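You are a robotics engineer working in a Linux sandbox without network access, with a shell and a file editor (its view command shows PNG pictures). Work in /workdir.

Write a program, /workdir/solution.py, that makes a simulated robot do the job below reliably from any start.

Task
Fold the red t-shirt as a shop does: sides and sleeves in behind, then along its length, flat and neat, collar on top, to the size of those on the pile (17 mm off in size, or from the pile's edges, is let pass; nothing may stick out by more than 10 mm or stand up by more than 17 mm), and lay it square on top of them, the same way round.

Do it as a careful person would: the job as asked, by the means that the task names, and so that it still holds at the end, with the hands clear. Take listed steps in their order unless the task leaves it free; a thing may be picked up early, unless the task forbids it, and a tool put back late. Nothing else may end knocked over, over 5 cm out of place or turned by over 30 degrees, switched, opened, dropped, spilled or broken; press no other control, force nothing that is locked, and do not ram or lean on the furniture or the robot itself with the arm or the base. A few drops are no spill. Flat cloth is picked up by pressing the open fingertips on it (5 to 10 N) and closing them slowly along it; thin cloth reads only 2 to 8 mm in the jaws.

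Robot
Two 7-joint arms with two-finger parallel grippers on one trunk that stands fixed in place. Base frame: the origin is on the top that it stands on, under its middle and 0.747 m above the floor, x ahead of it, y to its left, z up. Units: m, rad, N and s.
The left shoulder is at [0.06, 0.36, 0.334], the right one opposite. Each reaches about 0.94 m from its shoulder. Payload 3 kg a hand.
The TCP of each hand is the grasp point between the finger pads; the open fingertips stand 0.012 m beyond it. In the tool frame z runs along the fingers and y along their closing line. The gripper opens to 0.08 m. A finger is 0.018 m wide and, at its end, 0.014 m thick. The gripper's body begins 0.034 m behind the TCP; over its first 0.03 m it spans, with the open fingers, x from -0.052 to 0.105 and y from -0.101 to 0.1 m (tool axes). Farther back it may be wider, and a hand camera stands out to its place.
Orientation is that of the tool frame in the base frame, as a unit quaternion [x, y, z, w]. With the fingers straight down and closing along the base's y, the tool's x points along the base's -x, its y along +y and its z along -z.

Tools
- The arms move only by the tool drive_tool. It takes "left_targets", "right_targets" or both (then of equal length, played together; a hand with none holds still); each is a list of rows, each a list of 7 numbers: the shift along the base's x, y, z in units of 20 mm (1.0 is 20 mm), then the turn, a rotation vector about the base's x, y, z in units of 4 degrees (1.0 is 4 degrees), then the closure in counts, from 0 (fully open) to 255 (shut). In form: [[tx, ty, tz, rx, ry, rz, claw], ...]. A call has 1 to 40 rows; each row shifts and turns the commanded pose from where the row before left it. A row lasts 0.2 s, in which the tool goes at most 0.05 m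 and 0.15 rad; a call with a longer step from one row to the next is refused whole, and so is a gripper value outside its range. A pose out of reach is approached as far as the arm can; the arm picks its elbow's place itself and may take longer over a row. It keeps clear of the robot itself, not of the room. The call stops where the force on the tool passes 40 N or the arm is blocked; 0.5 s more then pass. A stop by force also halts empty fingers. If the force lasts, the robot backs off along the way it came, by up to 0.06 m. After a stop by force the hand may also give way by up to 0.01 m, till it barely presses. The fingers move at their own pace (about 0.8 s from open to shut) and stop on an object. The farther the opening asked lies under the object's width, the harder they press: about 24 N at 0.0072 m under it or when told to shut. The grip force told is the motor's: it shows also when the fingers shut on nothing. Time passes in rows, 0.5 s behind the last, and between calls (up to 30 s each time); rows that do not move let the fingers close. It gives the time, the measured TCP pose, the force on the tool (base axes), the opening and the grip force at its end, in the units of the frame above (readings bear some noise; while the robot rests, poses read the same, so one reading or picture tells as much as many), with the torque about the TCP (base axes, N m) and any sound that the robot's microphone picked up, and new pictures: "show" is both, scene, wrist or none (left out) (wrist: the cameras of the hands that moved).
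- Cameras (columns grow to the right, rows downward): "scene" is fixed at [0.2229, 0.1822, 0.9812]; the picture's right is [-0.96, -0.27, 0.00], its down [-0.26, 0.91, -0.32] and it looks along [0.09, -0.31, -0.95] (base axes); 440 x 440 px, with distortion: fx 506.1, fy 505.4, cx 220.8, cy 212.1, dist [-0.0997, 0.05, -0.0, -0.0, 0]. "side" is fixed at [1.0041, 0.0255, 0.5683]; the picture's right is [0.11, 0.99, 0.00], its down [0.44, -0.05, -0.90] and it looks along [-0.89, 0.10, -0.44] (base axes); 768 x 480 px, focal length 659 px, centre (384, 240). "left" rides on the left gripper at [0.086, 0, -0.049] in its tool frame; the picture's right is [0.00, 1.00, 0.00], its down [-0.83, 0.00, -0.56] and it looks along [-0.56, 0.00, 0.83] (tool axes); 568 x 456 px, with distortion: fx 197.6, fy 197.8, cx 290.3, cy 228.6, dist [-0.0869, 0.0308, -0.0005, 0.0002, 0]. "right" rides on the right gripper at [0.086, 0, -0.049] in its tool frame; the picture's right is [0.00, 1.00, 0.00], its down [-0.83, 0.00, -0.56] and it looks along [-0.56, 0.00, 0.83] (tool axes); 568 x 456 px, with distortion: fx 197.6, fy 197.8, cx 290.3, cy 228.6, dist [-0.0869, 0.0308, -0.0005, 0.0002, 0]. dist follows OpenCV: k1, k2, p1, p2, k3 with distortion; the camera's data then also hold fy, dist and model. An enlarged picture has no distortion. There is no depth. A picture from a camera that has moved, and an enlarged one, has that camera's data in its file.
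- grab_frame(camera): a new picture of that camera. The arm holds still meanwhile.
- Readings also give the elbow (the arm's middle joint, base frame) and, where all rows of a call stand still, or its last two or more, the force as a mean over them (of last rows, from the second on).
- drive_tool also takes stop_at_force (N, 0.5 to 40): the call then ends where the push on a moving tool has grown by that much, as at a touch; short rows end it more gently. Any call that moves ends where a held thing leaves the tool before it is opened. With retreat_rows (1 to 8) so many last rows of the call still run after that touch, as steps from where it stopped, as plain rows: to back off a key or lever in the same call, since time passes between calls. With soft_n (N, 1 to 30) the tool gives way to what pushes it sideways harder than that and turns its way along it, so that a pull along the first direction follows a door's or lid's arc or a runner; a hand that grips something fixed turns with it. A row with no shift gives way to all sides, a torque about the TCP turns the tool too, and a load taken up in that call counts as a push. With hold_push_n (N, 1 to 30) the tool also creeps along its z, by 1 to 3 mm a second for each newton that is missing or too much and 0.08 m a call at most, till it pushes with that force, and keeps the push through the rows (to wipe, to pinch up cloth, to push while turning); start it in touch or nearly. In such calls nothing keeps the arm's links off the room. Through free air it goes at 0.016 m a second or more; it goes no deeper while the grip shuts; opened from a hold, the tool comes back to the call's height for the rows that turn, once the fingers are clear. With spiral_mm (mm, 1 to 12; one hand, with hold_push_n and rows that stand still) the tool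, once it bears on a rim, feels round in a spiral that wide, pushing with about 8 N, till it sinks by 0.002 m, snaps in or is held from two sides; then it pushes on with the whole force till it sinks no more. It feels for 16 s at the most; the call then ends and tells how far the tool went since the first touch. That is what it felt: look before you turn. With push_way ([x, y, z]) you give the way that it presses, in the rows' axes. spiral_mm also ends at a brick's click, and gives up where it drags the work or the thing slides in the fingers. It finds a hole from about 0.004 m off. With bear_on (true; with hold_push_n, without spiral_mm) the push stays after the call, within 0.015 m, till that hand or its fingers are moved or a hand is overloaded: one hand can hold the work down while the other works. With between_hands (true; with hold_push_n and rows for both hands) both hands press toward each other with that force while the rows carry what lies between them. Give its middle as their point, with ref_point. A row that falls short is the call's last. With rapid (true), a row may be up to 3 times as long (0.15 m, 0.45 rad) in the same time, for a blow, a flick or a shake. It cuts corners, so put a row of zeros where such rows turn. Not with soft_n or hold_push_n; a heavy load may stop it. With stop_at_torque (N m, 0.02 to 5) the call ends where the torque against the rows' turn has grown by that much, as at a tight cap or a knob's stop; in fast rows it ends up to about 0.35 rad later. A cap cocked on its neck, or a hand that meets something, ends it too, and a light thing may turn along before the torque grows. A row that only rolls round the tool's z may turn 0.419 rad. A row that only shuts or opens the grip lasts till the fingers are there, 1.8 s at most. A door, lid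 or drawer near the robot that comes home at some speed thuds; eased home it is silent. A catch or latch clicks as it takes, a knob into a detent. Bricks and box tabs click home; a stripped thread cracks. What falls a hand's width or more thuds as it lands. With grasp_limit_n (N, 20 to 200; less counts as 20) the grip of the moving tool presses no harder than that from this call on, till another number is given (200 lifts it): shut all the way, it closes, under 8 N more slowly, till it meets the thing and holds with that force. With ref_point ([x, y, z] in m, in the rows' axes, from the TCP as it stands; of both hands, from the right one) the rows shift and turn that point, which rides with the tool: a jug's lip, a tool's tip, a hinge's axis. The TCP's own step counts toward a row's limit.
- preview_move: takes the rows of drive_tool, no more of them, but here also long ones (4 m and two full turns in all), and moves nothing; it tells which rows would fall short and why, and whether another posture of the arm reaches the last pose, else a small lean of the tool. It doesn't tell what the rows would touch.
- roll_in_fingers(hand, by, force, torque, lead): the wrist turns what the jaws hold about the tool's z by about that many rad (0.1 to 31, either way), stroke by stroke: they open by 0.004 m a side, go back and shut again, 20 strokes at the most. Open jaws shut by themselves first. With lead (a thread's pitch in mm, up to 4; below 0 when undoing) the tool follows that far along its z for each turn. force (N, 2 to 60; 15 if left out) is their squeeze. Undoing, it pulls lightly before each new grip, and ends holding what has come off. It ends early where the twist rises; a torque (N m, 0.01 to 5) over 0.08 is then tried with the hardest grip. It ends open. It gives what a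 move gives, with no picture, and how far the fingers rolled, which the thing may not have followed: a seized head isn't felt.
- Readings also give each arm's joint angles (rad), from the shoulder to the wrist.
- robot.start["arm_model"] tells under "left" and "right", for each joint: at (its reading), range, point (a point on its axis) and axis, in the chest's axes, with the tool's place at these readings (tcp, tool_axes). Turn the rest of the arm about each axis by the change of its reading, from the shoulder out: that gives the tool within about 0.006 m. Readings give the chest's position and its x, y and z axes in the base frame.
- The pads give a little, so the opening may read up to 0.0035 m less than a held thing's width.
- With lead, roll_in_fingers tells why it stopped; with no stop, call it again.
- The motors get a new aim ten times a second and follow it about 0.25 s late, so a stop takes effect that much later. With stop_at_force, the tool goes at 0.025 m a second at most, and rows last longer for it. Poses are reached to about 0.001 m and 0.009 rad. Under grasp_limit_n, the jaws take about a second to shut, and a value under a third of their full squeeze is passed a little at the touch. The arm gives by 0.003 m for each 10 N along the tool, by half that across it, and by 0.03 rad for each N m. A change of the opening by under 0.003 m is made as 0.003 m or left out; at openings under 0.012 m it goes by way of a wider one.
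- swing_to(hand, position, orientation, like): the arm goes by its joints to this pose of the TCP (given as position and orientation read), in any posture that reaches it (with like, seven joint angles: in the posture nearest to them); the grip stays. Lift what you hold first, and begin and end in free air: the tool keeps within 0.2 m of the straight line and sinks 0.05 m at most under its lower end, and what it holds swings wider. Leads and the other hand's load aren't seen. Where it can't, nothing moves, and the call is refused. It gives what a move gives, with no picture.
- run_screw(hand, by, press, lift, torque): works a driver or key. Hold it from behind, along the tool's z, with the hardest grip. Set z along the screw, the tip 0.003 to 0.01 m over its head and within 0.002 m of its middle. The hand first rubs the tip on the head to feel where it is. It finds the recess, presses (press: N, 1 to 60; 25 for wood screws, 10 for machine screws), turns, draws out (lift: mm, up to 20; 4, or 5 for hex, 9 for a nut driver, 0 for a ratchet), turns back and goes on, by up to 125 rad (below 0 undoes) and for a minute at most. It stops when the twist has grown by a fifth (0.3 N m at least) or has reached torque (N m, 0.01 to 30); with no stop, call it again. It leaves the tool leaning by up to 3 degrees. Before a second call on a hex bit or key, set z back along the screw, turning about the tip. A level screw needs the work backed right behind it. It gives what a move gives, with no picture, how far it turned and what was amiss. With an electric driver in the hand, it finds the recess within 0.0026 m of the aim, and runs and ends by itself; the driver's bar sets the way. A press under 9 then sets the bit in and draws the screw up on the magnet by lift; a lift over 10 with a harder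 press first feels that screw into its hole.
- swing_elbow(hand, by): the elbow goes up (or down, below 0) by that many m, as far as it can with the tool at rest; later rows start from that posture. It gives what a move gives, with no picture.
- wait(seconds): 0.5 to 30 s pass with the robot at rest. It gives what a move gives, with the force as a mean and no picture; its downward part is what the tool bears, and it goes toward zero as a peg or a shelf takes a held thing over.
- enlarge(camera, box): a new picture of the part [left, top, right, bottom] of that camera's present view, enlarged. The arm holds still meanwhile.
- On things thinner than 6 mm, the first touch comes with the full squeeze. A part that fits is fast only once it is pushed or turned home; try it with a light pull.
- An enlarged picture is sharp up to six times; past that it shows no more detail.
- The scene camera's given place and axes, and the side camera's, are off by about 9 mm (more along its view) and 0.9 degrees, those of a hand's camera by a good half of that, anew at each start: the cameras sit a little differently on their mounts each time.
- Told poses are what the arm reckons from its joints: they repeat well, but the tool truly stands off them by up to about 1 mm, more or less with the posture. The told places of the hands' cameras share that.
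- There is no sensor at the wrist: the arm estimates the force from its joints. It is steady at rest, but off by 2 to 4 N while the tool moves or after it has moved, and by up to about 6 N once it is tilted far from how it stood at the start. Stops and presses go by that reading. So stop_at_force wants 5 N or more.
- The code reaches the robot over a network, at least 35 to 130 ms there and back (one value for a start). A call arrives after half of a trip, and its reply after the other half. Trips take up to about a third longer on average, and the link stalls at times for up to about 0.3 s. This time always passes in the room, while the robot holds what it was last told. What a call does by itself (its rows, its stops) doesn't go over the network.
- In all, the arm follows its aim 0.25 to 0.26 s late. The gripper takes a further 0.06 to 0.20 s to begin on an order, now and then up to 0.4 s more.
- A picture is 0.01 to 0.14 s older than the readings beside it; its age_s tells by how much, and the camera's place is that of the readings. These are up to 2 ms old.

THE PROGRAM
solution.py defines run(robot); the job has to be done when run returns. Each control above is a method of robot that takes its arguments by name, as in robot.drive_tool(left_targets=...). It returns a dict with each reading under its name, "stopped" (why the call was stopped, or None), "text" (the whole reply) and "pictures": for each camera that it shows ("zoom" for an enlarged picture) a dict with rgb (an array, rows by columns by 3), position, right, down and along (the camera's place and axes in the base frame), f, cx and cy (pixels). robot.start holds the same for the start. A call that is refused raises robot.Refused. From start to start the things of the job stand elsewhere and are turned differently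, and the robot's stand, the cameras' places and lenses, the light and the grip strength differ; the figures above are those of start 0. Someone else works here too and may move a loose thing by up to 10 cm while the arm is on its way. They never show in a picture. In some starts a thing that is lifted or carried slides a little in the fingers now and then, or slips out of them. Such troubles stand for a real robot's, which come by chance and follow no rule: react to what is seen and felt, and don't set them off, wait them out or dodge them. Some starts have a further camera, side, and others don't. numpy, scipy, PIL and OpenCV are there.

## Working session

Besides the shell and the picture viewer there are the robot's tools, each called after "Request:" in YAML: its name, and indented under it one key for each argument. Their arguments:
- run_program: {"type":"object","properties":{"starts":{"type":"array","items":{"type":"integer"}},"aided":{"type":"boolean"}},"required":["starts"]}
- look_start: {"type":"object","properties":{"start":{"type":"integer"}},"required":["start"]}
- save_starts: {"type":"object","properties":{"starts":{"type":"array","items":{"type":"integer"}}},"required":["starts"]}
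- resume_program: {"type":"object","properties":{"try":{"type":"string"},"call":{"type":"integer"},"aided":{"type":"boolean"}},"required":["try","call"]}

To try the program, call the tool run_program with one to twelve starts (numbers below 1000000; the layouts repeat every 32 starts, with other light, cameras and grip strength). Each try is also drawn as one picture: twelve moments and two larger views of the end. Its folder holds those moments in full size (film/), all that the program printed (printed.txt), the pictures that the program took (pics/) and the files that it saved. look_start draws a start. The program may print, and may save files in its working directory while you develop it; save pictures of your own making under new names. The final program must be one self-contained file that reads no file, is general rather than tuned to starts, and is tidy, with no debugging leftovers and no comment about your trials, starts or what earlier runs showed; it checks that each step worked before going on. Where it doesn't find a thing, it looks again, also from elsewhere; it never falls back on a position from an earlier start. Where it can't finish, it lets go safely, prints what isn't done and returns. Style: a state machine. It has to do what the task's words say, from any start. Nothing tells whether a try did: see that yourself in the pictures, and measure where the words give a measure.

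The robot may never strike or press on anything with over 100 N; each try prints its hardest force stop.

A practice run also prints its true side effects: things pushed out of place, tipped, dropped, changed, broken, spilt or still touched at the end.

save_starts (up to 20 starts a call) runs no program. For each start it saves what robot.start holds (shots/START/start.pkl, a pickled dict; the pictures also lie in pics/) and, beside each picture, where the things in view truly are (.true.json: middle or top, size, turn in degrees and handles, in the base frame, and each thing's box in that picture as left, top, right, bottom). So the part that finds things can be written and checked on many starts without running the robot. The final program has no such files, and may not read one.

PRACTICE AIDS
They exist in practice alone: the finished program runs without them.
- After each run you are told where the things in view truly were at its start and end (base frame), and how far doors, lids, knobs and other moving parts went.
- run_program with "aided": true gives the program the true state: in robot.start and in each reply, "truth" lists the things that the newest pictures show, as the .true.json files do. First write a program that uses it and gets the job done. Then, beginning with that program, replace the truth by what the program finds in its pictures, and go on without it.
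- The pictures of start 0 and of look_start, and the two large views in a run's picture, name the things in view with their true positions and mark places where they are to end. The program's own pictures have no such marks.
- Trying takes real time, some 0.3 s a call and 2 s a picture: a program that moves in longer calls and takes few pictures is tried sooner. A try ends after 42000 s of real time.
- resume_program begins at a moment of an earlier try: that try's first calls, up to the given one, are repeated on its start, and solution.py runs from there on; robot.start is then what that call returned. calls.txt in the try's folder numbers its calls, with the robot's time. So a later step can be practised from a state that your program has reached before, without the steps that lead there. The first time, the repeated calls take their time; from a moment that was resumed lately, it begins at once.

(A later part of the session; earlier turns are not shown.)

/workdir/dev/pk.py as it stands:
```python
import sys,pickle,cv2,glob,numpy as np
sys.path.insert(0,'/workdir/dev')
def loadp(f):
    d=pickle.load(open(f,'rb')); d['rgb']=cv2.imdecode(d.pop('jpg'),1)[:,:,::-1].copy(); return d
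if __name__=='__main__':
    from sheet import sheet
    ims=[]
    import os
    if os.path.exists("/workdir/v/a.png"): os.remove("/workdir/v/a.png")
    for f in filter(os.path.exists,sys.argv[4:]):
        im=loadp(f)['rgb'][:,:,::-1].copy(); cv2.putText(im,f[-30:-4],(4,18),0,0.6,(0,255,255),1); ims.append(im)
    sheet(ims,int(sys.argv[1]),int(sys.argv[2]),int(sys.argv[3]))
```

```bash
cd /workdir/dev; cat m40_hands.py m50_job.py
```

```text
# ----------------------------------------------------------------------------------------------
# Handling cloth
# ----------------------------------------------------------------------------------------------

HOVER = 0.12
WORK_AREA = ((-0.1, -0.75), (0.75, 0.75))


class Grip:
    """Where to pinch, along which heading the fingers close, and by how many degrees that may be off."""

    def __init__(self, place, closing, play=12, opening=0.03):
        self.place, self.closing, self.play, self.opening = np.asarray(place, float), closing, play, opening


def part(ways, first, last=None):
    return {hand: w[first:last] for hand, w in ways.items()}


def excess(*amounts):
    """The sum of the squares of those amounts that are above zero, in square centimetres."""
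    return sum(np.maximum(0, 100 * amount) ** 2 for amount in amounts)


class Bench:
    """The robot at its table: looks, finds room, and pinches, carries and lets go of cloth."""

    def __init__(self, robot):
        self.robot, self.body = robot, Body(robot)
        self.table = self.pile = None
        self.camera_shifts = {hand: np.zeros(3) for hand in HANDS}

    # Looking

    def picture(self, hand, data=None):
        picture = Picture(data or self.robot.grab_frame(camera=hand)["pictures"][hand])
        picture.position += rotation(self.body.now[hand].pose) @ self.camera_shifts[hand]
        return picture

    def enlarged(self, hand, picture, points):
        pixels = np.clip(picture.project(points), 0, picture.size)
        box = np.r_[pixels.min(axis=0), pixels.max(axis=0)].astype(int)
        if (box[2:] - box[:2]).min() < 20:
            return picture
        return self.picture(hand, self.robot.enlarge(camera=hand, box=box.tolist())["pictures"]["zoom"])

    def go(self, ways):
        """Takes empty hands to these waypoints, one for each."""
        ways = {h: [w] for h, w in ways.items() if norm(self.body.now[h].pose[:3] - w.tip) > 0.01}
        if ways:
            self.check(self.body.begin(self.body.plan([ways])))

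    def rest(self, hands=HANDS):
        self.go({h: Way(np.array([0.42, 0.2 * SIDE[h], 0.36]), 0, 18, give=EXACT) for h in hands})

    def look(self, thickness=0.005):
        """The outline of the red shirt on the table, seen by both hands."""
        self.rest()
        height = self.table.height + thickness
        pictures = {h: self.picture(h) for h in HANDS}
        rough = Outline(pictures.values(), is_red, height, self.table, Grid(*WORK_AREA, 0.005))
        if rough.area < 0.008:
            raise Lost("the red t-shirt is not in sight")
        low, high = rough.points.min(axis=0) - 0.05, rough.points.max(axis=0) + 0.05
        corners = np.array([[x, y, height] for x in (low[0], high[0]) for y in (low[1], high[1])])
        pictures = [self.enlarged(h, p, corners) for h, p in pictures.items()]
        return Outline(pictures, is_red, height, self.table, Grid(low, high, 0.0015))

    def unmoved(self, outline, hand, place):
        """Whether the hand's camera still sees the outline round this place."""
        grid = Grid(place[:2] - 0.08, place[:2] + 0.08, 0.002)
        picture = self.picture(hand)
        rgb, seen = grid.flatten(picture, outline.height)
        seen &= picture.unhidden(np.dstack([grid.xy, np.full(grid.shape, outline.height)])) & outline.shows(grid.xy)
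        depth = outline.depth(grid.xy)
        inside, outside = seen & (depth > 0.006), seen & (depth < -0.02)
        if not outside.any():
            return True
        red = is_red(*tones(rgb, outside))
        return (inside & ~red).sum() <= 0.15 * inside.sum() and (outside & red).sum() <= 0.15 * outside.sum()

    # Finding room

    def awkward(self, hand, xy, height):
        """A rough price for bringing the fingertips to these places."""
        arms = self.body.arms
        own, other, mast = (np.linalg.norm(xy - p, axis=-1) for p in (arms[hand].foot, arms[OTHER[hand]].foot, 0))
        amounts = [np.interp(height, [0.1, 0.33], [0.235, 0.15]) - own, own - 0.74, 0.22 - other,
                   np.interp(height, [0.1, 0.2], [0.16, 0.13]) - mast, (0.1 - self.pile.beside(xy)) * (height < 0.04)]
        return excess(*amounts, *[xy @ normal + 0.12 - far for normal, far in self.body.walls])

    def crowded(self, xy, margin=0.0, overhang=0.0):
        """A rough price for laying cloth at these places."""
        return excess(0.015 + margin - overhang - self.table.inset(xy),
                      0.015 + margin - self.pile.beside(xy),
                      0.075 + margin - np.linalg.norm(xy, axis=-1),
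                      margin - box_distance(np.stack([xy[..., 0], np.abs(xy[..., 1])], -1) - PLATE, PLATE_HALF))

    def sites(self, angles, cloth, hands, price=None, count=3):
        """The frames that leave the most room, each with its price.

        In the frame's own axes, cloth lists places with the overhang allowed there, and hands lists
        each hand's places with their heights. price adds to that, by origin and angle.
        """
        origins = Grid((0.0, -0.5), (0.68, 0.5), 0.0125).xy.reshape(-1, 2)
        angles, cloth = np.array(angles, float), np.array(cloth, float)
        prices = np.zeros((len(angles), len(origins)))
        for row, angle in zip(prices, angles):
            turn = Frame((0, 0), angle)
            row += self.crowded(origins[:, None] + turn.place(cloth[:, :2]), overhang=cloth[:, 2]).sum(axis=1)
            row += price(origins, angle) if price else 0
            good = row < row.min() + 150
            for hand, places in hands.items():
                places = np.array(places, float)
                row[good] += self.awkward(hand, origins[good, None] + turn.place(places[:, :2]), places[:, 2]).sum(axis=1)
            row[~good] = np.inf
        found = []
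        while len(found) < count and np.isfinite(prices.min()):
            i, j = np.unravel_index(prices.argmin(), prices.shape)
            found.append((prices[i, j], Frame(origins[j], angles[i])))
            prices[np.ix_(np.abs(wrap(angles - angles[i])) < 12, np.linalg.norm(origins - origins[j], axis=1) < 0.03)] = np.inf
        return found

    def open_place(self, hand):
        """The middle of the free part of the table."""
        ring = [[*(0.15 * direction(a)), 0] for a in range(0, 360, 45)]
        return self.sites([0], ring, {hand: [[0, 0, 0]]},
                          lambda origins, _: 20 * np.linalg.norm(origins - [0.32, 0], axis=1), 1)[0][1].origin

    # Moving

    @staticmethod
    def check(stopped):
        if stopped:
            raise Trouble(f"a move was stopped: {stopped}")

    def above(self, hand, xy, height):
        """A place at this height over the table, moved outward where it would be close to the arm's column."""
        outward = np.asarray(xy)[:2] - self.body.arms[hand].foot
        return at(xy[:2] + unit(outward) * np.clip(0.28 - norm(outward), 0, 0.04), self.table.height + height)

    def pinching(self, grips, carry):
        """The ways to take these grips, carry them along these waypoints and let go: one for each turn of the hands."""
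        level, choices = self.table.height, []
        for hand, grip in grips.items():
            bearing = heading(grip.place - self.body.arms[hand].foot)
            end = next(way.tip for way in reversed(carry[hand]) if way.tip is not None)
            leave = [Way(claw=claw_for(0.036)), Way(end + 0.03 * UP),
                     Way(self.above(hand, end, end[2] - level + 0.14), give=FREE)]
            choices.append([[Way(at(grip.place, level + HOVER), bearing + turn, give=(grip.play, 20, 0)),
                             Way(at(grip.place, level + 0.02), claw=claw_for(grip.opening)),
                             Way(at(grip.place, level))] + carry[hand] + leave
                            for turn in sorted((wrap(grip.closing + k - bearing) for k in (90, -90)), key=abs)])
        return [dict(zip(grips, ways)) for ways in itertools.product(*choices)]

    def holds(self, hand):
        return self.body.now[hand].claw == SHUT and self.body.opening(hand) > 0.0008

    def pinch(self, plan, outline, thickness=0.0):
        """Takes the grips of a plan, unless the cloth has been moved. Gives the rest of the plan."""
        body, ways = self.body, plan.ways
        self.check(body.begin(plan))
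        if not all(self.unmoved(outline, hand, w[2].tip) for hand, w in ways.items()):
            raise Trouble("the t-shirt is no longer where it was seen")
        low = {h: w[2].tip + UP * (thickness + 0.008 * abs(math.sin(math.radians(w[2].pitch))) - PRESS)
               for h, w in ways.items()}
        self.check(body.move({h: [w[1], Way(low[h], rows=3)] for h, w in ways.items()}))
        self.check(body.move({h: [Way(claw=SHUT), Way(low[h] + 0.015 * UP)] for h in ways}))
        if not all(self.holds(hand) for hand in ways):
            raise Trouble("a pinch took no cloth")
        return part(ways, 3)

    def carry(self, ways):
        """Carries the pinched cloth along the rest of a plan and lets go of it."""
        self.check(self.body.move(part(ways, 0, -3)))
        if not all(self.holds(hand) for hand in ways):
            raise Trouble("the cloth slipped out of the fingers")
        self.check(self.body.move(part(ways, -3)))

    def try_moves(self, moves):
        """Makes the first of these moves that there is room for."""
        for ways in moves:
            try:
                return self.body.move(ways)
            except NoWay:
                continue
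        return None

    def let_go(self):
        """Puts down on the table whatever is held, opens the hands and lifts them clear."""
        body, level = self.body, self.table.height
        holding = [h for h in HANDS if self.holds(h)]
        if holding and max(body.tip(h)[2] for h in holding) > level + 0.05:
            middle = np.mean([body.tip(h) for h in holding], axis=0)
            shift = at(self.open_place(holding[0]) - middle[:2], 0)
            self.try_moves({h: [Way(body.tip(h) + share * shift, give=FREE),
                                Way(at(body.tip(h) + share * shift, level + height), give=FREE)] for h in holding}
                           for height in (0.05, 0.1) for share in (1.0, 0.7, 0.4))
        body.move({h: [Way(claw=claw_for(0.04))] for h in HANDS})
        for hand in sorted(HANDS, key=lambda h: -body.tip(h)[2]):
            tip = body.tip(hand)
            if tip[2] < level + 0.15:
                outward = at(unit(tip[:2] - body.arms[hand].foot), 0)
                self.try_moves({hand: [Way(tip + 0.02 * UP), Way(at(tip + shift, level + 0.18), give=FREE)]}
                               for shift in (0 * UP, 0.05 * outward, np.array([0.1, 0, 0]), -0.08 * outward))


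# ----------------------------------------------------------------------------------------------
# The job, as a state machine: each state does one step and gives the state that follows.
# ----------------------------------------------------------------------------------------------

PRESS = 0.001
MOST_TROUBLES, MOST_UNFOLDS = 12, 16


class Job:
    def __init__(self, robot):
        self.bench = Bench(robot)
        self.body = self.bench.body
        self.outline = self.frame = None
        self.released = {}
        self.troubles = self.unfolds = 0
        self.resume = self.survey
        self.undone = "the t-shirt is not folded"

    def run(self):
        state = self.resume
        while state:
            try:
                state = state()
            except Trouble as trouble:
                print(f"{state.__name__}: {trouble}")
                self.troubles += 1
                state = self.recover if self.troubles < MOST_TROUBLES else self.give_up

    def recover(self):
        self.bench.let_go()
        return self.resume

    def give_up(self):
        try:
            self.bench.let_go()
        except Trouble as trouble:
            print(f"letting go: {trouble}")
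        print(f"Not done: {self.undone}.")

    # Getting to know the place

    def survey(self):
        """Finds the table's edge and the pile from high up."""
        bench, body = self.bench, self.body
        balls = np.vstack([body.arms[h].balls(body.now[h].q) for h in HANDS])
        bench.check(body.move({h: [Way(np.array([0.375, 0.3 * SIDE[h], 0.49]), 0, 22, give=EXACT)] for h in HANDS}))
        pictures = [bench.picture(h) for h in HANDS]
        table = bench.table = Table(pictures)
        # The room beyond the edge counts as free only where the arms stood in it at the start.
        open_ahead = (np.tile(BALL_RADII, 2) - table.inset(balls)).max() > 0.03
        behind = max(-table.normal @ arm.foot for arm in body.arms.values())
        body.walls = [(table.normal, table.far + (0.35 if open_ahead else 0.0)), (-table.normal, behind + 0.28)]
        body.pile = bench.pile = Pile(pictures, table)
        self.resume = self.gauge
        return self.gauge

    def gauge(self):
        """Touches a bare spot of the table with each hand, and sets its camera right by the fingertips."""
        bench, body = self.bench, self.body
        cloth = bench.look(0.02).points[::40]
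        ring = [[*(0.1 * direction(a)), 0] for a in range(0, 360, 45)]
        heights = []
        for hand in HANDS:
            def price(origins, _):
                gaps = np.linalg.norm(origins[:, None] - cloth, axis=2).min(axis=1)
                return excess(0.12 - gaps) + 10 * np.linalg.norm(origins - [0.4, 0.1 * SIDE[hand]], axis=1)

            spot = bench.sites([0], ring, {hand: [[0, 0, 0]]}, price, 1)[0][1].origin
            plan = body.plan([{hand: [Way(at(spot, HOVER), heading(spot - body.arms[hand].foot), give=(30, 10, 0), claw=0),
                                      Way(at(spot, 0.012)), Way(at(spot, -0.025), speed=0.01), Way(at(spot, HOVER))]}])
            bench.check(body.begin(plan) or body.move(part(plan.ways, 0, 2)))
            self.set_camera(hand)
            if not body.move(part(plan.ways, 2, 3), stop_at_force=6):
                raise Trouble("the table top was not felt")
            heights.append(body.tip(hand)[2] - 0.008 * abs(math.sin(math.radians(body.now[hand].pose[4]))))
            bench.check(body.move(part(plan.ways, 3)))
            bench.rest()
        body.table = bench.table.height = float(np.mean(heights))
        self.resume = self.inspect
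        return self.inspect

    def set_camera(self, hand):
        pose = self.body.now[hand].pose
        around = pose[:3] + np.array([[x, y, 0] for x in (-0.03, 0.025) for y in (-0.07, 0.07)]) @ rotation(pose).T
        self.bench.enlarged(hand, self.bench.picture(hand), around)

    # Spreading the shirt out

    def inspect(self):
        """Looks at the unfolded shirt and chooses the next step."""
        self.resume = self.inspect
        outline = self.outline = self.bench.look()
        points = pattern()
        frame = self.frame = outline.fit(points)
        agreement = outline.agreement(frame.place(points), 0.012)
        self.unfolds += 1
        if self.unfolds > MOST_UNFOLDS:
            return self.give_up
        if agreement[points[:, 0] < 0.12].mean() > 0.7 and abs(frame.scale[1] - 1) < 0.1:
            if agreement[points[:, 0] > 0.39].mean() > 0.45:
                return None
            return self.lay_by_hem
        return self.spread if self.far_corners() else self.draw_out

    def far_corners(self):
        """The two corners farthest apart, the left one first, other than the two that were held last."""
        hull = cv2.convexHull(self.outline.points.astype(np.float32))[:, 0]
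        pairs = [(a, b) for a, b in itertools.permutations(hull, 2) if a[1] > b[1] + 0.1 and norm(a - b) > 0.38]
        if len(self.released) == 2:
            pairs = [p for p in pairs if max(norm(c - self.released[h]) for h, c in zip(HANDS, p)) > 0.15]
        return max(pairs, key=lambda p: norm(p[0] - p[1]), default=None)

    def handle(self, options, thickness=0.0, enough=12.0):
        plan = self.body.plan(options, enough)
        self.released = {}
        self.bench.carry(self.bench.pinch(plan, self.outline, thickness))
        self.released = {hand: ways[-3].tip[:2] for hand, ways in plan.ways.items()}
        return plan.index

    def gather(self):
        """Drags the heap to the free part of the table."""
        bench, level = self.bench, self.bench.table.height
        place = self.outline.points[self.outline.depth(self.outline.points).argmax()]
        options = []
        for hand in sorted(HANDS, key=lambda h: bench.awkward(h, place, 0)):
            goal = bench.open_place(hand)
            options += bench.pinching({hand: Grip(place, heading(place - self.body.arms[hand].foot) + 90, 60, 0.05)},
                                      {hand: [Way(at(place, level + 0.06)), Way(at(goal, level + 0.06), give=FREE),
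                                              Way(at(goal, level + 0.04))]})
        self.handle(options, 0.025)
        return self.inspect

    def draw_out(self):
        """Lifts the shirt by one corner and lays it down at full length, which shows the corner opposite."""
        bench, level, hand = self.bench, self.bench.table.height, "right"
        place, outward = self.outline.tip(self.outline.farthest(self.outline.middle), 0.018)
        if bench.awkward(hand, place, 0) + bench.crowded(place, 0.01) > 4:
            return self.gather
        cloth = [[along, side * wide, 0] for along, wide in ((0, 0.07), (0.12, 0.11), (0.3, 0.1), (0.52, 0.02))
                 for side in (1, -1)]
        hands = {hand: [[-0.03, 0, 0.53], [0.52, 0, 0]], OTHER[hand]: [[0, 0, 0]]}
        options = []
        for _, site in bench.sites(range(-130, -49, 5), cloth, hands, lambda origins, angle: (
                ((angle + 90) / 30) ** 2 + 10 * np.linalg.norm(origins + 0.26 * direction(angle) - [0.33, 0], axis=1))):
            ways = [Way(at((place + self.outline.middle) / 2, level + 0.2), give=FREE),
                    Way(at(site.place([-0.03, 0]), level + 0.53), give=FREE), Way(rows=2),
                    Way(at(site.place([0.08, 0]), level + 0.42), give=FREE),
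                    Way(at(site.place([0.45, 0]), level + 0.07), give=FREE),
                    Way(at(site.place([0.52, 0]), level + 0.02), give=FREE)]
            options += bench.pinching({hand: Grip(place, outward + 90, 45, 0.04)}, {hand: ways})
        self.handle(options)
        return self.inspect

    def spread(self):
        """Hangs the shirt between two corners and lays it down away from the robot."""
        bench, level = self.bench, self.bench.table.height
        grips = {h: Grip(*self.outline.tip(corner, 0.016), 45, 0.036) for h, corner in zip(HANDS, self.far_corners())}
        apart = norm(grips["left"].place - grips["right"].place)
        half = np.clip(0.44, apart + 0.005, apart + 0.05) / 2
        cloth = [[along, side * wide, overhang] for side in (1, -1)
                 for along, wide, overhang in ((0, 0, 0), (0, 0.16, 0), (0.15, 0.17, 0), (0.33, 0.22, 0.09))]
        hands = {h: [[-0.04, SIDE[h] * half, 0.35], [0.3, SIDE[h] * half, 0.02], [0, SIDE[h] * 0.15, 0]] for h in HANDS}
        options = []
        for _, site in bench.sites(range(-30, 31, 5), cloth, hands, lambda origins, angle: (
                (angle / 15) ** 2 + 20 * np.linalg.norm(origins - [0.16, 0], axis=1)), 2):
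            room = min(bench.table.inset(site.place([0, side * half])) for side in (1, -1))
            end = min(0.33, (room - 0.04) / (site.axes[0] @ bench.table.normal))
            ways = {h: [Way(at(site.place([0.12, SIDE[h] * half]), level + 0.37), give=FREE),
                        Way(at(site.place([-0.04, SIDE[h] * half]), level + 0.37), give=FREE, speed=0.2), Way(rows=2),
                        Way(at(site.place([0.07, SIDE[h] * half]), level + 0.28), give=FREE),
                        Way(at(site.place([end, SIDE[h] * half]), level + 0.37 - end), give=FREE),
                        Way(at(site.place([end, SIDE[h] * half]), level + 0.02))] for h in HANDS}
            options += bench.pinching(grips, ways)
        self.handle(options)
        return self.inspect

    def lay_by_hem(self):
        """Hangs the shirt from its hem, so that the collar falls open, and lays it down toward the robot.

        It is first dabbed on its other face, which leaves the sleeves curled upward instead of under.
        """
        bench, level, frame = self.bench, self.bench.table.height, self.frame
        own = frame.own(self.outline.points)
        corners = [frame.place(own[np.argmax(side * own[:, 1] - own[:, 0])] + [0.01, -0.013 * side]) for side in (1, -1)]
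        corners.sort(key=lambda corner: -corner[1])
        grips = {h: Grip(corner, frame.angle, 20) for h, corner in zip(HANDS, corners)}
        half = norm(corners[0] - corners[1]) / 2
        cloth = [[along, side * wide, overhang] for side in (1, -1) for along, wide, overhang in (
            (0, 0, 0), (0, BODY, 0), (0.15, BODY, 0), (0.25, 0.2, 0), (*SLEEVE_TIP, 0.03), (0.42, 0.09, 0.07))]
        hands = {h: [[0.01, SIDE[h] * half, 0.02], [0.46, SIDE[h] * half, 0.45]] for h in HANDS}
        path = [(0.2, 0.25), (0.24, 0.45), (0.33, 0.36), (0.46, 0.22), (0.46, 0.45), (0.46, 0.45), (0.36, 0.36),
                (0.06, 0.06), (0.01, 0.012)]
        options = []
        for _, site in bench.sites(range(-40, 41, 5), cloth, hands, lambda origins, angle: (angle / 20) ** 2):
            ways = {h: [Way(at(site.place([along, SIDE[h] * half]), level + height), give=(30, 40, 30))
                        for along, height in path] for h in HANDS}
            options += bench.pinching(grips, ways)
        self.handle(options)
        return self.inspect


def run(robot):
    Job(robot).run()
```

```bash
cd /workdir/dev; cat mk.py x_dev.py x_run.py fake.py
```

```text
"""mk.py [final] | [CONF-expr] [TRY n] [extra.py]: builds solution.py (n = Spy number of a move call with a snapshot)"""
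import sys,glob,pickle,zlib,base64,os,re
os.chdir('/workdir/dev'); src=''.join(open(f).read() for f in sorted(glob.glob('m[0-9]*.py'))); a=sys.argv[1:]
if a[:1]!=['final']:
    snaps={}; extra=''.join(open(x).read() for x in a if x.endswith('.py')); a=[x for x in a if not x.endswith('.py')]
    if len(a)>2:
        d=pickle.load(open(f'../runs/{a[1]}/snaps.pkl','rb'))[int(a[2])]; snaps[d['t']]=base64.b64encode(zlib.compress(pickle.dumps(d))).decode()
        L=pickle.load(open(f'../runs/{a[1]}/log.pkl','rb')); n=len(open(f'../runs/{a[1]}/calls.txt').read().strip().split('\n')); print('resume',a[1],'at call',n-len(L)+int(a[2]),d['state'])
    src+=open('x_dev.py').read()+open('x_run.py').read()+extra+f'\nCONF=dict({a[0] if a else ""})\nSNAPS={snaps!r}\n'
open('../solution.py','w').write(src)

# ---- development helpers (not part of the final program) ----
import time, pickle
class Spy:
    """logs every call"""
    def __init__(s, robot):
        s._r=robot; s.start=robot.start; s.Refused=robot.Refused; s.n=0; s.moved=0; s.t0=time.time(); s.T=None; s.log=[]
        s._see(robot.start)
    def _see(s,r):
        for t in r.get('truth') or []:
            if t['name']=='red t-shirt': s.T=t
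    def __getattr__(s,name):
        f=getattr(s._r,name)
        def g(**kw):
            r=f(**kw); s.n+=1; s._see(r)
            if name in('drive_tool','swing_to'): s.moved=s.n
            e={k:v for k,v in r.items() if k not in('pictures',)}; e['call']=name; e['n']=s.n; e['kw']=kw; e['wall']=time.time()-s.t0
            s.log.append(e); pickle.dump(s.log,open('log.pkl','wb'))
            for c,p in (r.get('pictures') or {}).items():
                d={k:v for k,v in p.items() if k!='rgb'}; d['jpg']=cv2.imencode('.jpg',p['rgb'][:,:,::-1],[cv2.IMWRITE_JPEG_QUALITY,97,cv2.IMWRITE_JPEG_SAMPLING_FACTOR,cv2.IMWRITE_JPEG_SAMPLING_FACTOR_444])[1]; d['kw']={k:v for k,v in kw.items() if 'targets' not in k}
                pickle.dump(d,open(f'p{s.n:03d}_{c}.pkl','wb'))
            if r.get('stopped') and 'as much as was asked' not in r['stopped']: note('STOP',s.n,r['stopped'])
            for x in r['text'].split('\n'):
                if 'leant' in x or 'out of reach' in x or 'sound' in x: note('TEXT',s.n,x)
            return r
        return g
_notes=[]
def note(*a):
    _notes.append(' '.join(str(np.round(x,3).tolist()) if isinstance(x,(np.ndarray,float)) else str(x) for x in a)); open('notes.txt','w').write('\n'.join(_notes)+'\n')
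def rep(b,tag):
    r=b.robot; l=b.last; T=r.T
    note(f'#{r.n}',tag,'t',l['t'],'w',round(time.time()-r.t0),*[f"| {h[0]} {np.round(l[h+'_position'],3).tolist()} F{l[h+'_ft_force']} o{l[h+'_opening']}" for h in HANDS])
    if T: note('     ',T['own_corners'],T['neck'],T['lies_open'],T['top_z'])
    return T


# ---- development harness ----
import base64, zlib, traceback
def _enc(o):
    if isinstance(o,(Table,Pile,Frame)): return ('@',type(o).__name__,_enc(o.__dict__))
    if isinstance(o,dict): return {k:_enc(v) for k,v in o.items()}
    return o
def _dec(o):
    if isinstance(o,tuple) and len(o)==3 and isinstance(o[0],str) and o[0]=='@':
        x=object.__new__(globals()[o[1]]); x.__dict__.update(_dec(o[2])); return x
    if isinstance(o,dict): return {k:_dec(v) for k,v in o.items()}
    return o
class Halt(Exception): pass
def run(robot):
    r=Spy(robot); job=Job(r); b=job.body; snaps={}; counts={}; r.job=job
    for key,blob in SNAPS.items():
        if len(SNAPS)==1 or abs(key-robot.start['t'])<1e-6:
            d=_dec(pickle.loads(zlib.decompress(base64.b64decode(blob))))
            job.__dict__.update(d['job']); job.bench.__dict__.update(d['bench']); b.walls=d['walls']; b.table=job.bench.table.height; b.pile=job.bench.pile
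            for h in HANDS: b.now[h].claw=d['claw'][h]
            job.resume=getattr(job,CONF.get('state') or d['state'])
    def wrapstate(name):
        f=getattr(Job,name)
        def g(self):
            counts[name]=counts.get(name,0)+1
            if self.bench.pile is not None:
                snaps.setdefault(r.moved,_enc(dict(state=name,job={k:v for k,v in self.__dict__.items() if k not in('bench','body','outline','resume')},claw={h:b.now[h].claw for h in HANDS},
                    bench={k:v for k,v in self.bench.__dict__.items() if k not in('robot','body')},walls=b.walls,t=b.last['t'])))
                pickle.dump(snaps,open('snaps.pkl','wb'))
            T=r.T; note(f'#{r.n} (m{r.moved}) {name} t',b.last['t'],'w',round(time.time()-r.t0),*(['open',T['lies_open'],'top',T['top_z']] if T else []))
            if counts[name]>CONF.get('most',{}).get(name,999) or b.last['t']-robot.start['t']>CONF.get('seconds',1e9) and name not in CONF.get('free',()): raise Halt
            return f(self)
        g.__name__=name; setattr(Job,name,g)
    for name in STATES:
        if hasattr(Job,name): wrapstate(name)
    job.resume=getattr(job,job.resume.__name__)
    plan0=Body.plan
    def plan(self,options,enough=10.0):
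        t=time.time()
        try: P=plan0(self,options,enough)
        except NoWay as e: note('   noplan',len(options),e); raise
        if len(next(iter(P.ways.values())))>1: note('   plan',P.index,'of',len(options),'cost',round(P.cost,1),'s',round(time.time()-t,1),*[f'{h[0]} {np.round(w[2].tip[:2],3).tolist()}{[round(a) for a in (w[2].yaw,w[2].pitch)]}->{np.round(w[-3].tip,3).tolist()}{[round(a) for a in (w[-3].yaw,w[-3].pitch,w[-3].roll)]}' for h,w in P.ways.items() if len(w)>2])
        return P
    Body.plan=plan
    move0=Body.move
    def move(self,ways,**k):
        if any(w.claw==SHUT for v in ways.values() for w in v): note('   press',*[f"{h[0]} z{self.tip(h)[2]-self.table:.4f} F{self.last[h+'_ft_force']}" for h in ways])
        n=len(next(iter(ways.values())))
        if CONF.get('film') and n>4 and 'side' in robot.start['pictures'] and all(w.give==EXACT for v in ways.values() for w in v):
            for i in range(0,n,CONF['film']):
                s=move0(self,part(ways,i,i+CONF['film']),**k); r.grab_frame(camera='side')
                if s: return s
            return s
        s=move0(self,ways,**k)
        if any(w.claw==SHUT for v in ways.values() for w in v): note('   shut',*[self.opening(h) for h in ways])
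        if 'stop_at_force' in k: note('   touch',*[f"{h[0]} {np.round(self.tip(h),4).tolist()} F{self.last[h+'_ft_force']}" for h in ways])
        return s
    Body.move=move
    globals()['print']=lambda *a:(note('PRINT',*a),__import__('builtins').print(*a))
    try: CONF.get('go',Job.run)(job)
    except Halt: note('HALT')
    except Exception: note('CRASH',traceback.format_exc()); raise
    note('END t',b.last['t'],'w',round(time.time()-r.t0))
STATES='survey gauge measure_pile inspect gather draw_out turn_round spread lay_by_hem lay_by_shoulders fold_side check_side fold_length check_packet carry check_pile nudge search recover give_up finish'.split()
"""kinematic stand-in for dry runs"""
import pickle, numpy as np, json
from scipy.spatial.transform import Rotation
class Fake:
    class Refused(Exception): pass
    def __init__(s,S,start=0):
        s.S=S; s.start=pickle.load(open(f'/workdir/shots/{start}/start.pkl','rb'))
        s.start['truth']=json.load(open(f'/workdir/shots/{start}/pics/000_scene.true.json'))['things']
        s.l={k:v for k,v in s.start.items() if k not in('pictures','arm_model')}
        s.arms={h:S.Arm(s.start['arm_model'][h],np.array(s.start['chest position'])) for h in S.HANDS}; s.floor=-0.006
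    def drive_tool(s,**kw):
        l=dict(s.l); n=0; l['stopped']=None
        for h in s.S.HANDS:
            rows=kw.get(h+'_targets')
            if not rows: continue
            p=np.array(l[h+'_position']); R=Rotation.from_quat(l[h+'_orientation']).as_matrix(); q=np.array(l[h+'_joint angles']); path=[]
            for r in rows:
                p=p+np.array(r[:3])*0.02; R=Rotation.from_rotvec(np.radians(r[3:6])*4).as_matrix()@R
                if 'stop_at_force' in kw and (p+0.012*R[:,2])[2]<s.floor: p[2]=s.floor-0.012*R[2,2]; l['stopped']='the push grew by as much as was asked'
                e=Rotation.from_matrix(R@s.S.FINGERS_DOWN).as_euler('ZYX',degrees=True); path.append(np.r_[p+0.012*R[:,2],e*[1,1,-1]])
            q=s.arms[h].follow(q,np.array([path]),4)[0][0,-1]
            l[h+'_position']=list(p); l[h+'_orientation']=list(Rotation.from_matrix(R).as_quat()); l[h+'_joint angles']=list(q); l[h+'_opening']=max(0.003,0.08*(1-rows[-1][6]/255)); n=len(rows)
        l['t']=round(l['t']+0.5+0.2*n,1); l['text']=''; s.l=l; return l
    def enlarge(s,**kw): return s.l
    def grab_frame(s,**kw): return s.l
    def wait(s,**kw): return s.l
    def swing_to(s,hand,position,orientation,like):
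        l=dict(s.l); R=Rotation.from_quat(orientation).as_matrix(); e=Rotation.from_matrix(R@s.S.FINGERS_DOWN).as_euler('ZYX',degrees=True)
        q=s.arms[hand].follow(np.array(like),np.r_[np.array(position)+0.012*R[:,2],e*[1,1,-1]][None,None],30)[0][0,-1]
        l[hand+'_position']=list(position); l[hand+'_orientation']=list(orientation); l[hand+'_joint angles']=list(q); l['t']+=2.8; l['stopped']=None; s.l=l; return l
```

```bash
cd /workdir; mkdir -p /tmp/w; python3 dev/mk.py "most=dict(draw_out=0,spread=0,gather=0)" && python3 -m pyflakes solution.py 2>&1 | head; python3 -c "import solution"
```

```text
python3.13: No module named pyflakes
```

Request:
run_program:
  starts: [32,36,43,46,38,37]
  aided: true

```text
start 32: the program ran to its end; ended at 23 s after 26 calls; force stops 0; side effects: none; picture: runs/029_start32/film.png
truly, at the start (base frame, m): red t-shirt middle [0.292, 0.045, 0.014], its own corners (two of the hem, then the upper outer ends) [[0.328, 0.087, -0.004], [0.291, 0.038, -0.006], [0.236, 0.087, -0.006], [0.38, -0.041, -0.006]], the middle of its top edge [0.265, -0.006, -0.005], 22% lying open; folded blue t-shirt middle [0.279, 0.497, 0.045], turned 71.0 degrees; folded yellow t-shirt middle [0.271, 0.503, 0.023], turned 72.0 degrees; folded green t-shirt middle [0.275, 0.494, 0.003], turned 70.0 degrees
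truly, at the end (base frame, m): red t-shirt middle [0.292, 0.045, 0.014], its own corners (two of the hem, then the upper outer ends) [[0.328, 0.087, -0.004], [0.291, 0.038, -0.006], [0.236, 0.087, -0.006], [0.38, -0.041, -0.006]], the middle of its top edge [0.265, -0.006, -0.005], 22% lying open

start 36: the program ran to its end; ended at 22 s after 26 calls; force stops 0; side effects: none; picture: runs/029_start36/film.png
truly, at the start (base frame, m): red t-shirt middle [0.212, -0.065, 0.018], its own corners (two of the hem, then the upper outer ends) [[0.169, -0.099, -0.001], [0.215, -0.058, -0.002], [0.259, -0.117, -0.002], [0.142, 0.037, -0.002]], the middle of its top edge [0.248, -0.02, -0.002], 22% lying open; folded blue t-shirt middle [0.343, -0.422, 0.048], turned -82.0 degrees; folded yellow t-shirt middle [0.354, -0.425, 0.027], turned -81.0 degrees; folded green t-shirt middle [0.347, -0.423, 0.007], turned -84.0 degrees
truly, at the end (base frame, m): red t-shirt middle [0.212, -0.065, 0.018], its own corners (two of the hem, then the upper outer ends) [[0.169, -0.099, -0.001], [0.215, -0.058, -0.002], [0.259, -0.117, -0.002], [0.142, 0.037, -0.002]], the middle of its top edge [0.248, -0.02, -0.002], 22% lying open; folded blue t-shirt middle [0.343, -0.422, 0.048], turned -82.0 degrees; folded yellow t-shirt middle [0.354, -0.425, 0.027], turned -81.0 degrees; folded green t-shirt middle [0.347, -0.423, 0.007], turned -84.0 degrees

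start 43: the program ran to its end; ended at 26 s after 26 calls; force stops 0; side effects: none; picture: runs/029_start43/film.png
truly, at the start (base frame, m): red t-shirt middle [0.235, 0.182, 0.018], its own corners (two of the hem, then the upper outer ends) [[0.289, 0.194, 0.0], [0.23, 0.177, -0.002], [0.215, 0.249, -0.002], [0.254, 0.06, -0.002]], the middle of its top edge [0.183, 0.157, -0.002], 22% lying open; folded blue t-shirt middle [0.192, 0.569, 0.049], turned 102.0 degrees; folded yellow t-shirt middle [0.182, 0.572, 0.027], turned 104.0 degrees; folded green t-shirt middle [0.189, 0.566, 0.007], turned 101.0 degrees
truly, at the end (base frame, m): red t-shirt middle [0.235, 0.182, 0.018], its own corners (two of the hem, then the upper outer ends) [[0.289, 0.194, 0.0], [0.23, 0.177, -0.002], [0.215, 0.249, -0.002], [0.254, 0.06, -0.002]], the middle of its top edge [0.183, 0.157, -0.002], 22% lying open

start 46: the program ran to its end; ended at 24 s after 26 calls; force stops 0; side effects: none; picture: runs/029_start46/film.png
truly, at the start (base frame, m): red t-shirt middle [0.213, 0.057, 0.015], its own corners (two of the hem, then the upper outer ends) [[0.266, 0.075, -0.004], [0.209, 0.052, -0.005], [0.188, 0.123, -0.006], [0.244, -0.062, -0.005]], the middle of its top edge [0.164, 0.028, -0.005], 22% lying open; folded blue t-shirt middle [0.323, 0.487, 0.045], turned 39.0 degrees; folded yellow t-shirt middle [0.319, 0.496, 0.024], turned 40.0 degrees; folded green t-shirt middle [0.318, 0.486, 0.003], turned 37.0 degrees
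truly, at the end (base frame, m): red t-shirt middle [0.213, 0.057, 0.015], its own corners (two of the hem, then the upper outer ends) [[0.266, 0.075, -0.004], [0.209, 0.052, -0.005], [0.188, 0.123, -0.006], [0.244, -0.062, -0.005]], the middle of its top edge [0.164, 0.028, -0.005], 22% lying open; folded blue t-shirt middle [0.323, 0.487, 0.045], turned 39.0 degrees

start 38: the program ran to its end; ended at 23 s after 26 calls; force stops 0; side effects: none; picture: runs/029_start38/film.png
truly, at the start (base frame, m): red t-shirt middle [0.223, -0.052, 0.021], its own corners (two of the hem, then the upper outer ends) [[0.271, -0.025, 0.003], [0.219, -0.059, 0.001], [0.185, 0.007, 0.001], [0.276, -0.164, 0.001]], the middle of its top edge [0.18, -0.091, 0.001], 22% lying open
truly, at the end (base frame, m): red t-shirt middle [0.223, -0.052, 0.021], its own corners (two of the hem, then the upper outer ends) [[0.271, -0.025, 0.003], [0.219, -0.059, 0.001], [0.185, 0.007, 0.001], [0.276, -0.164, 0.001]], the middle of its top edge [0.18, -0.091, 0.001], 22% lying open; folded blue t-shirt middle [0.306, 0.247, 0.052], turned 106.0 degrees; folded yellow t-shirt middle [0.295, 0.242, 0.03], turned 107.0 degrees; folded green t-shirt middle [0.302, 0.238, 0.01], turned 104.0 degrees

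start 37: the program ran to its end; ended at 25 s after 26 calls; force stops 0; side effects: none; picture: runs/029_start37/film.png
truly, at the start (base frame, m): red t-shirt middle [0.187, 0.141, 0.017], its own corners (two of the hem, then the upper outer ends) [[0.14, 0.112, -0.002], [0.19, 0.147, -0.003], [0.227, 0.084, -0.004], [0.129, 0.25, -0.003]], the middle of its top edge [0.228, 0.182, -0.003], 22% lying open
truly, at the end (base frame, m): red t-shirt middle [0.187, 0.141, 0.017], its own corners (two of the hem, then the upper outer ends) [[0.14, 0.112, -0.002], [0.19, 0.147, -0.003], [0.227, 0.084, -0.004], [0.129, 0.25, -0.003]], the middle of its top edge [0.228, 0.182, -0.003], 22% lying open; folded blue t-shirt middle [0.189, -0.14, 0.047], turned -74.0 degrees; folded yellow t-shirt middle [0.199, -0.142, 0.026], turned -73.0 degrees; folded green t-shirt middle [0.193, -0.136, 0.005], turned -76.0 degrees
```

```bash
cd /workdir/runs; for s in 32 36 43 46 38 37; do echo == $s; cat 029_start$s/notes.txt; done; ls 029_start32; cat 029_start32/calls.txt
```

```text
== 32
#0 (m0) survey t 0.0 w 0 open 0.22 top 0.058
#3 (m1) gauge t 1.8 w 2 open 0.22 top 0.058
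   plan 0 of 1 cost 1.1 s 0.0 l [0.4, 0.225][-22, 9]->[0.4, 0.225, 0.012][-22, 9, 0]
   touch l [0.4004, 0.225, -0.0055] F[0.1, 0.3, -0.5]
   plan 0 of 1 cost 0.7 s 0.0 r [0.413, -0.15][26, 7]->[0.413, -0.15, 0.012][26, 7, 0]
   touch r [0.4128, -0.1502, -0.0059] F[-0.6, -0.7, -1.1]
#22 (m22) inspect t 22.6 w 16 open 0.22 top 0.058
#26 (m22) draw_out t 22.6 w 18 open 0.22 top 0.058
HALT
END t 22.6 w 18
== 36
#0 (m0) survey t 0.0 w 0 open 0.22 top 0.061
#3 (m1) gauge t 2.2 w 3 open 0.22 top 0.061
   plan 0 of 1 cost 0.4 s 0.0 l [0.4, 0.1][-37, 5]->[0.4, 0.1, 0.012][-37, 5, 0]
   touch l [0.4008, 0.1, -0.0023] F[1.5, -1.1, 0.7]
   plan 0 of 1 cost 0.3 s 0.0 r [0.425, -0.1][35, 4]->[0.425, -0.1, 0.012][35, 4, 0]
   touch r [0.4246, -0.0997, -0.0024] F[-1.4, -0.2, -0.5]
#22 (m22) inspect t 21.8 w 15 open 0.22 top 0.061
#26 (m22) draw_out t 21.8 w 17 open 0.22 top 0.061
HALT
END t 21.8 w 17
== 43
#0 (m0) survey t 0.0 w 0 open 0.22 top 0.061
#3 (m1) gauge t 2.4 w 3 open 0.22 top 0.061
   plan 0 of 1 cost 0.2 s 0.0 l [0.288, -0.05][-61, 2]->[0.288, -0.05, 0.012][-61, 2, 0]
   touch l [0.2881, -0.0503, -0.0028] F[-1.5, 0.3, 1.9]
   plan 0 of 1 cost 1.6 s 0.0 r [0.275, -0.1][50, 11]->[0.275, -0.1, 0.012][50, 11, 0]
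   touch r [0.2755, -0.1004, -0.0015] F[0.8, -0.1, -0.6]
#22 (m22) inspect t 25.5 w 17 open 0.22 top 0.061
#26 (m22) draw_out t 25.5 w 19 open 0.22 top 0.061
HALT
END t 25.5 w 19
== 46
#0 (m0) survey t 0.0 w 0 open 0.22 top 0.058
#3 (m1) gauge t 2.6 w 3 open 0.22 top 0.058
   plan 0 of 1 cost 0.8 s 0.0 l [0.4, 0.163][-34, 8]->[0.4, 0.163, 0.012][-34, 8, 0]
   touch l [0.4001, 0.162, -0.0054] F[-0.8, -3.5, -2.8]
   plan 0 of 1 cost 21.0 s 0.0 r [0.2, -0.175][53, 31]->[0.2, -0.175, 0.012][53, 31, 0]
   touch r [0.2005, -0.1748, -0.002] F[0.1, -1.3, 1.1]
#22 (m22) inspect t 23.6 w 16 open 0.22 top 0.058
#26 (m22) draw_out t 23.6 w 19 open 0.22 top 0.058
HALT
END t 23.6 w 19
== 38
#0 (m0) survey t 0.0 w 0 open 0.22 top 0.064
#3 (m1) gauge t 2.6 w 3 open 0.22 top 0.064
   plan 0 of 1 cost 0.6 s 0.0 l [0.388, 0.075][-27, 5]->[0.388, 0.075, 0.012][-27, 5, 0]
   touch l [0.3875, 0.0738, 0.0006] F[-0.8, 2.6, 2.0]
   plan 0 of 1 cost 1.2 s 0.0 r [0.388, -0.212][24, 10]->[0.388, -0.212, 0.012][24, 10, 0]
   touch r [0.3875, -0.2127, 0.0015] F[-0.4, 1.7, 0.7]
#22 (m22) inspect t 22.9 w 16 open 0.22 top 0.064
#26 (m22) draw_out t 22.9 w 18 open 0.22 top 0.064
HALT
END t 22.9 w 18
== 37
#0 (m0) survey t 0.0 w 0 open 0.22 top 0.06
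#3 (m1) gauge t 3.1 w 3 open 0.22 top 0.06
   plan 0 of 1 cost 0.4 s 0.0 l [0.4, 0.1][-37, 5]->[0.4, 0.1, 0.012][-37, 5, 0]
   touch l [0.4001, 0.0996, -0.0035] F[0.9, 0.1, 2.8]
   plan 0 of 1 cost 0.9 s 0.0 r [0.413, -0.1][57, 5]->[0.413, -0.1, 0.012][57, 5, 0]
   touch r [0.4135, -0.1002, -0.0033] F[1.2, -0.2, 0.0]
#22 (m22) inspect t 24.7 w 17 open 0.22 top 0.06
#26 (m22) draw_out t 24.7 w 19 open 0.22 top 0.06
HALT
END t 24.7 w 19
calls.txt
film
film.png
log.pkl
notes.txt
p002_left.pkl
p003_right.pkl
p005_left.pkl
p006_right.pkl
p007_zoom.pkl
p008_zoom.pkl
p011_left.pkl
p012_zoom.pkl
p018_right.pkl
p019_zoom.pkl
p023_left.pkl
p024_right.pkl
p025_zoom.pkl
p026_zoom.pkl
pics
printed.txt
snaps.pkl
solution.py
1 1.8 s drive_tool
2 1.8 s grab_frame
3 1.9 s grab_frame
4 3.6 s drive_tool
5 3.7 s grab_frame
6 3.7 s grab_frame
7 3.8 s enlarge
8 3.9 s enlarge
9 5.8 s drive_tool
10 7.1 s drive_tool
11 7.2 s grab_frame
12 7.2 s enlarge
13 10.2 s drive_tool
14 11.4 s drive_tool
15 13.2 s drive_tool
16 15.0 s drive_tool
17 16.4 s drive_tool
18 16.4 s grab_frame
19 16.5 s enlarge
20 19.5 s drive_tool
21 20.7 s drive_tool
22 22.6 s drive_tool
23 22.6 s grab_frame
24 22.7 s grab_frame
25 22.8 s enlarge
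26 22.9 s enlarge
```

```bash
cd /workdir; python3 dev/pk.py 3 520 260 runs/029_start{32,36,43,46,38,37}/p012_zoom.pkl runs/029_start{32,36,43,46,38,37}/p019_zoom.pkl
```

```text
(no output)
```

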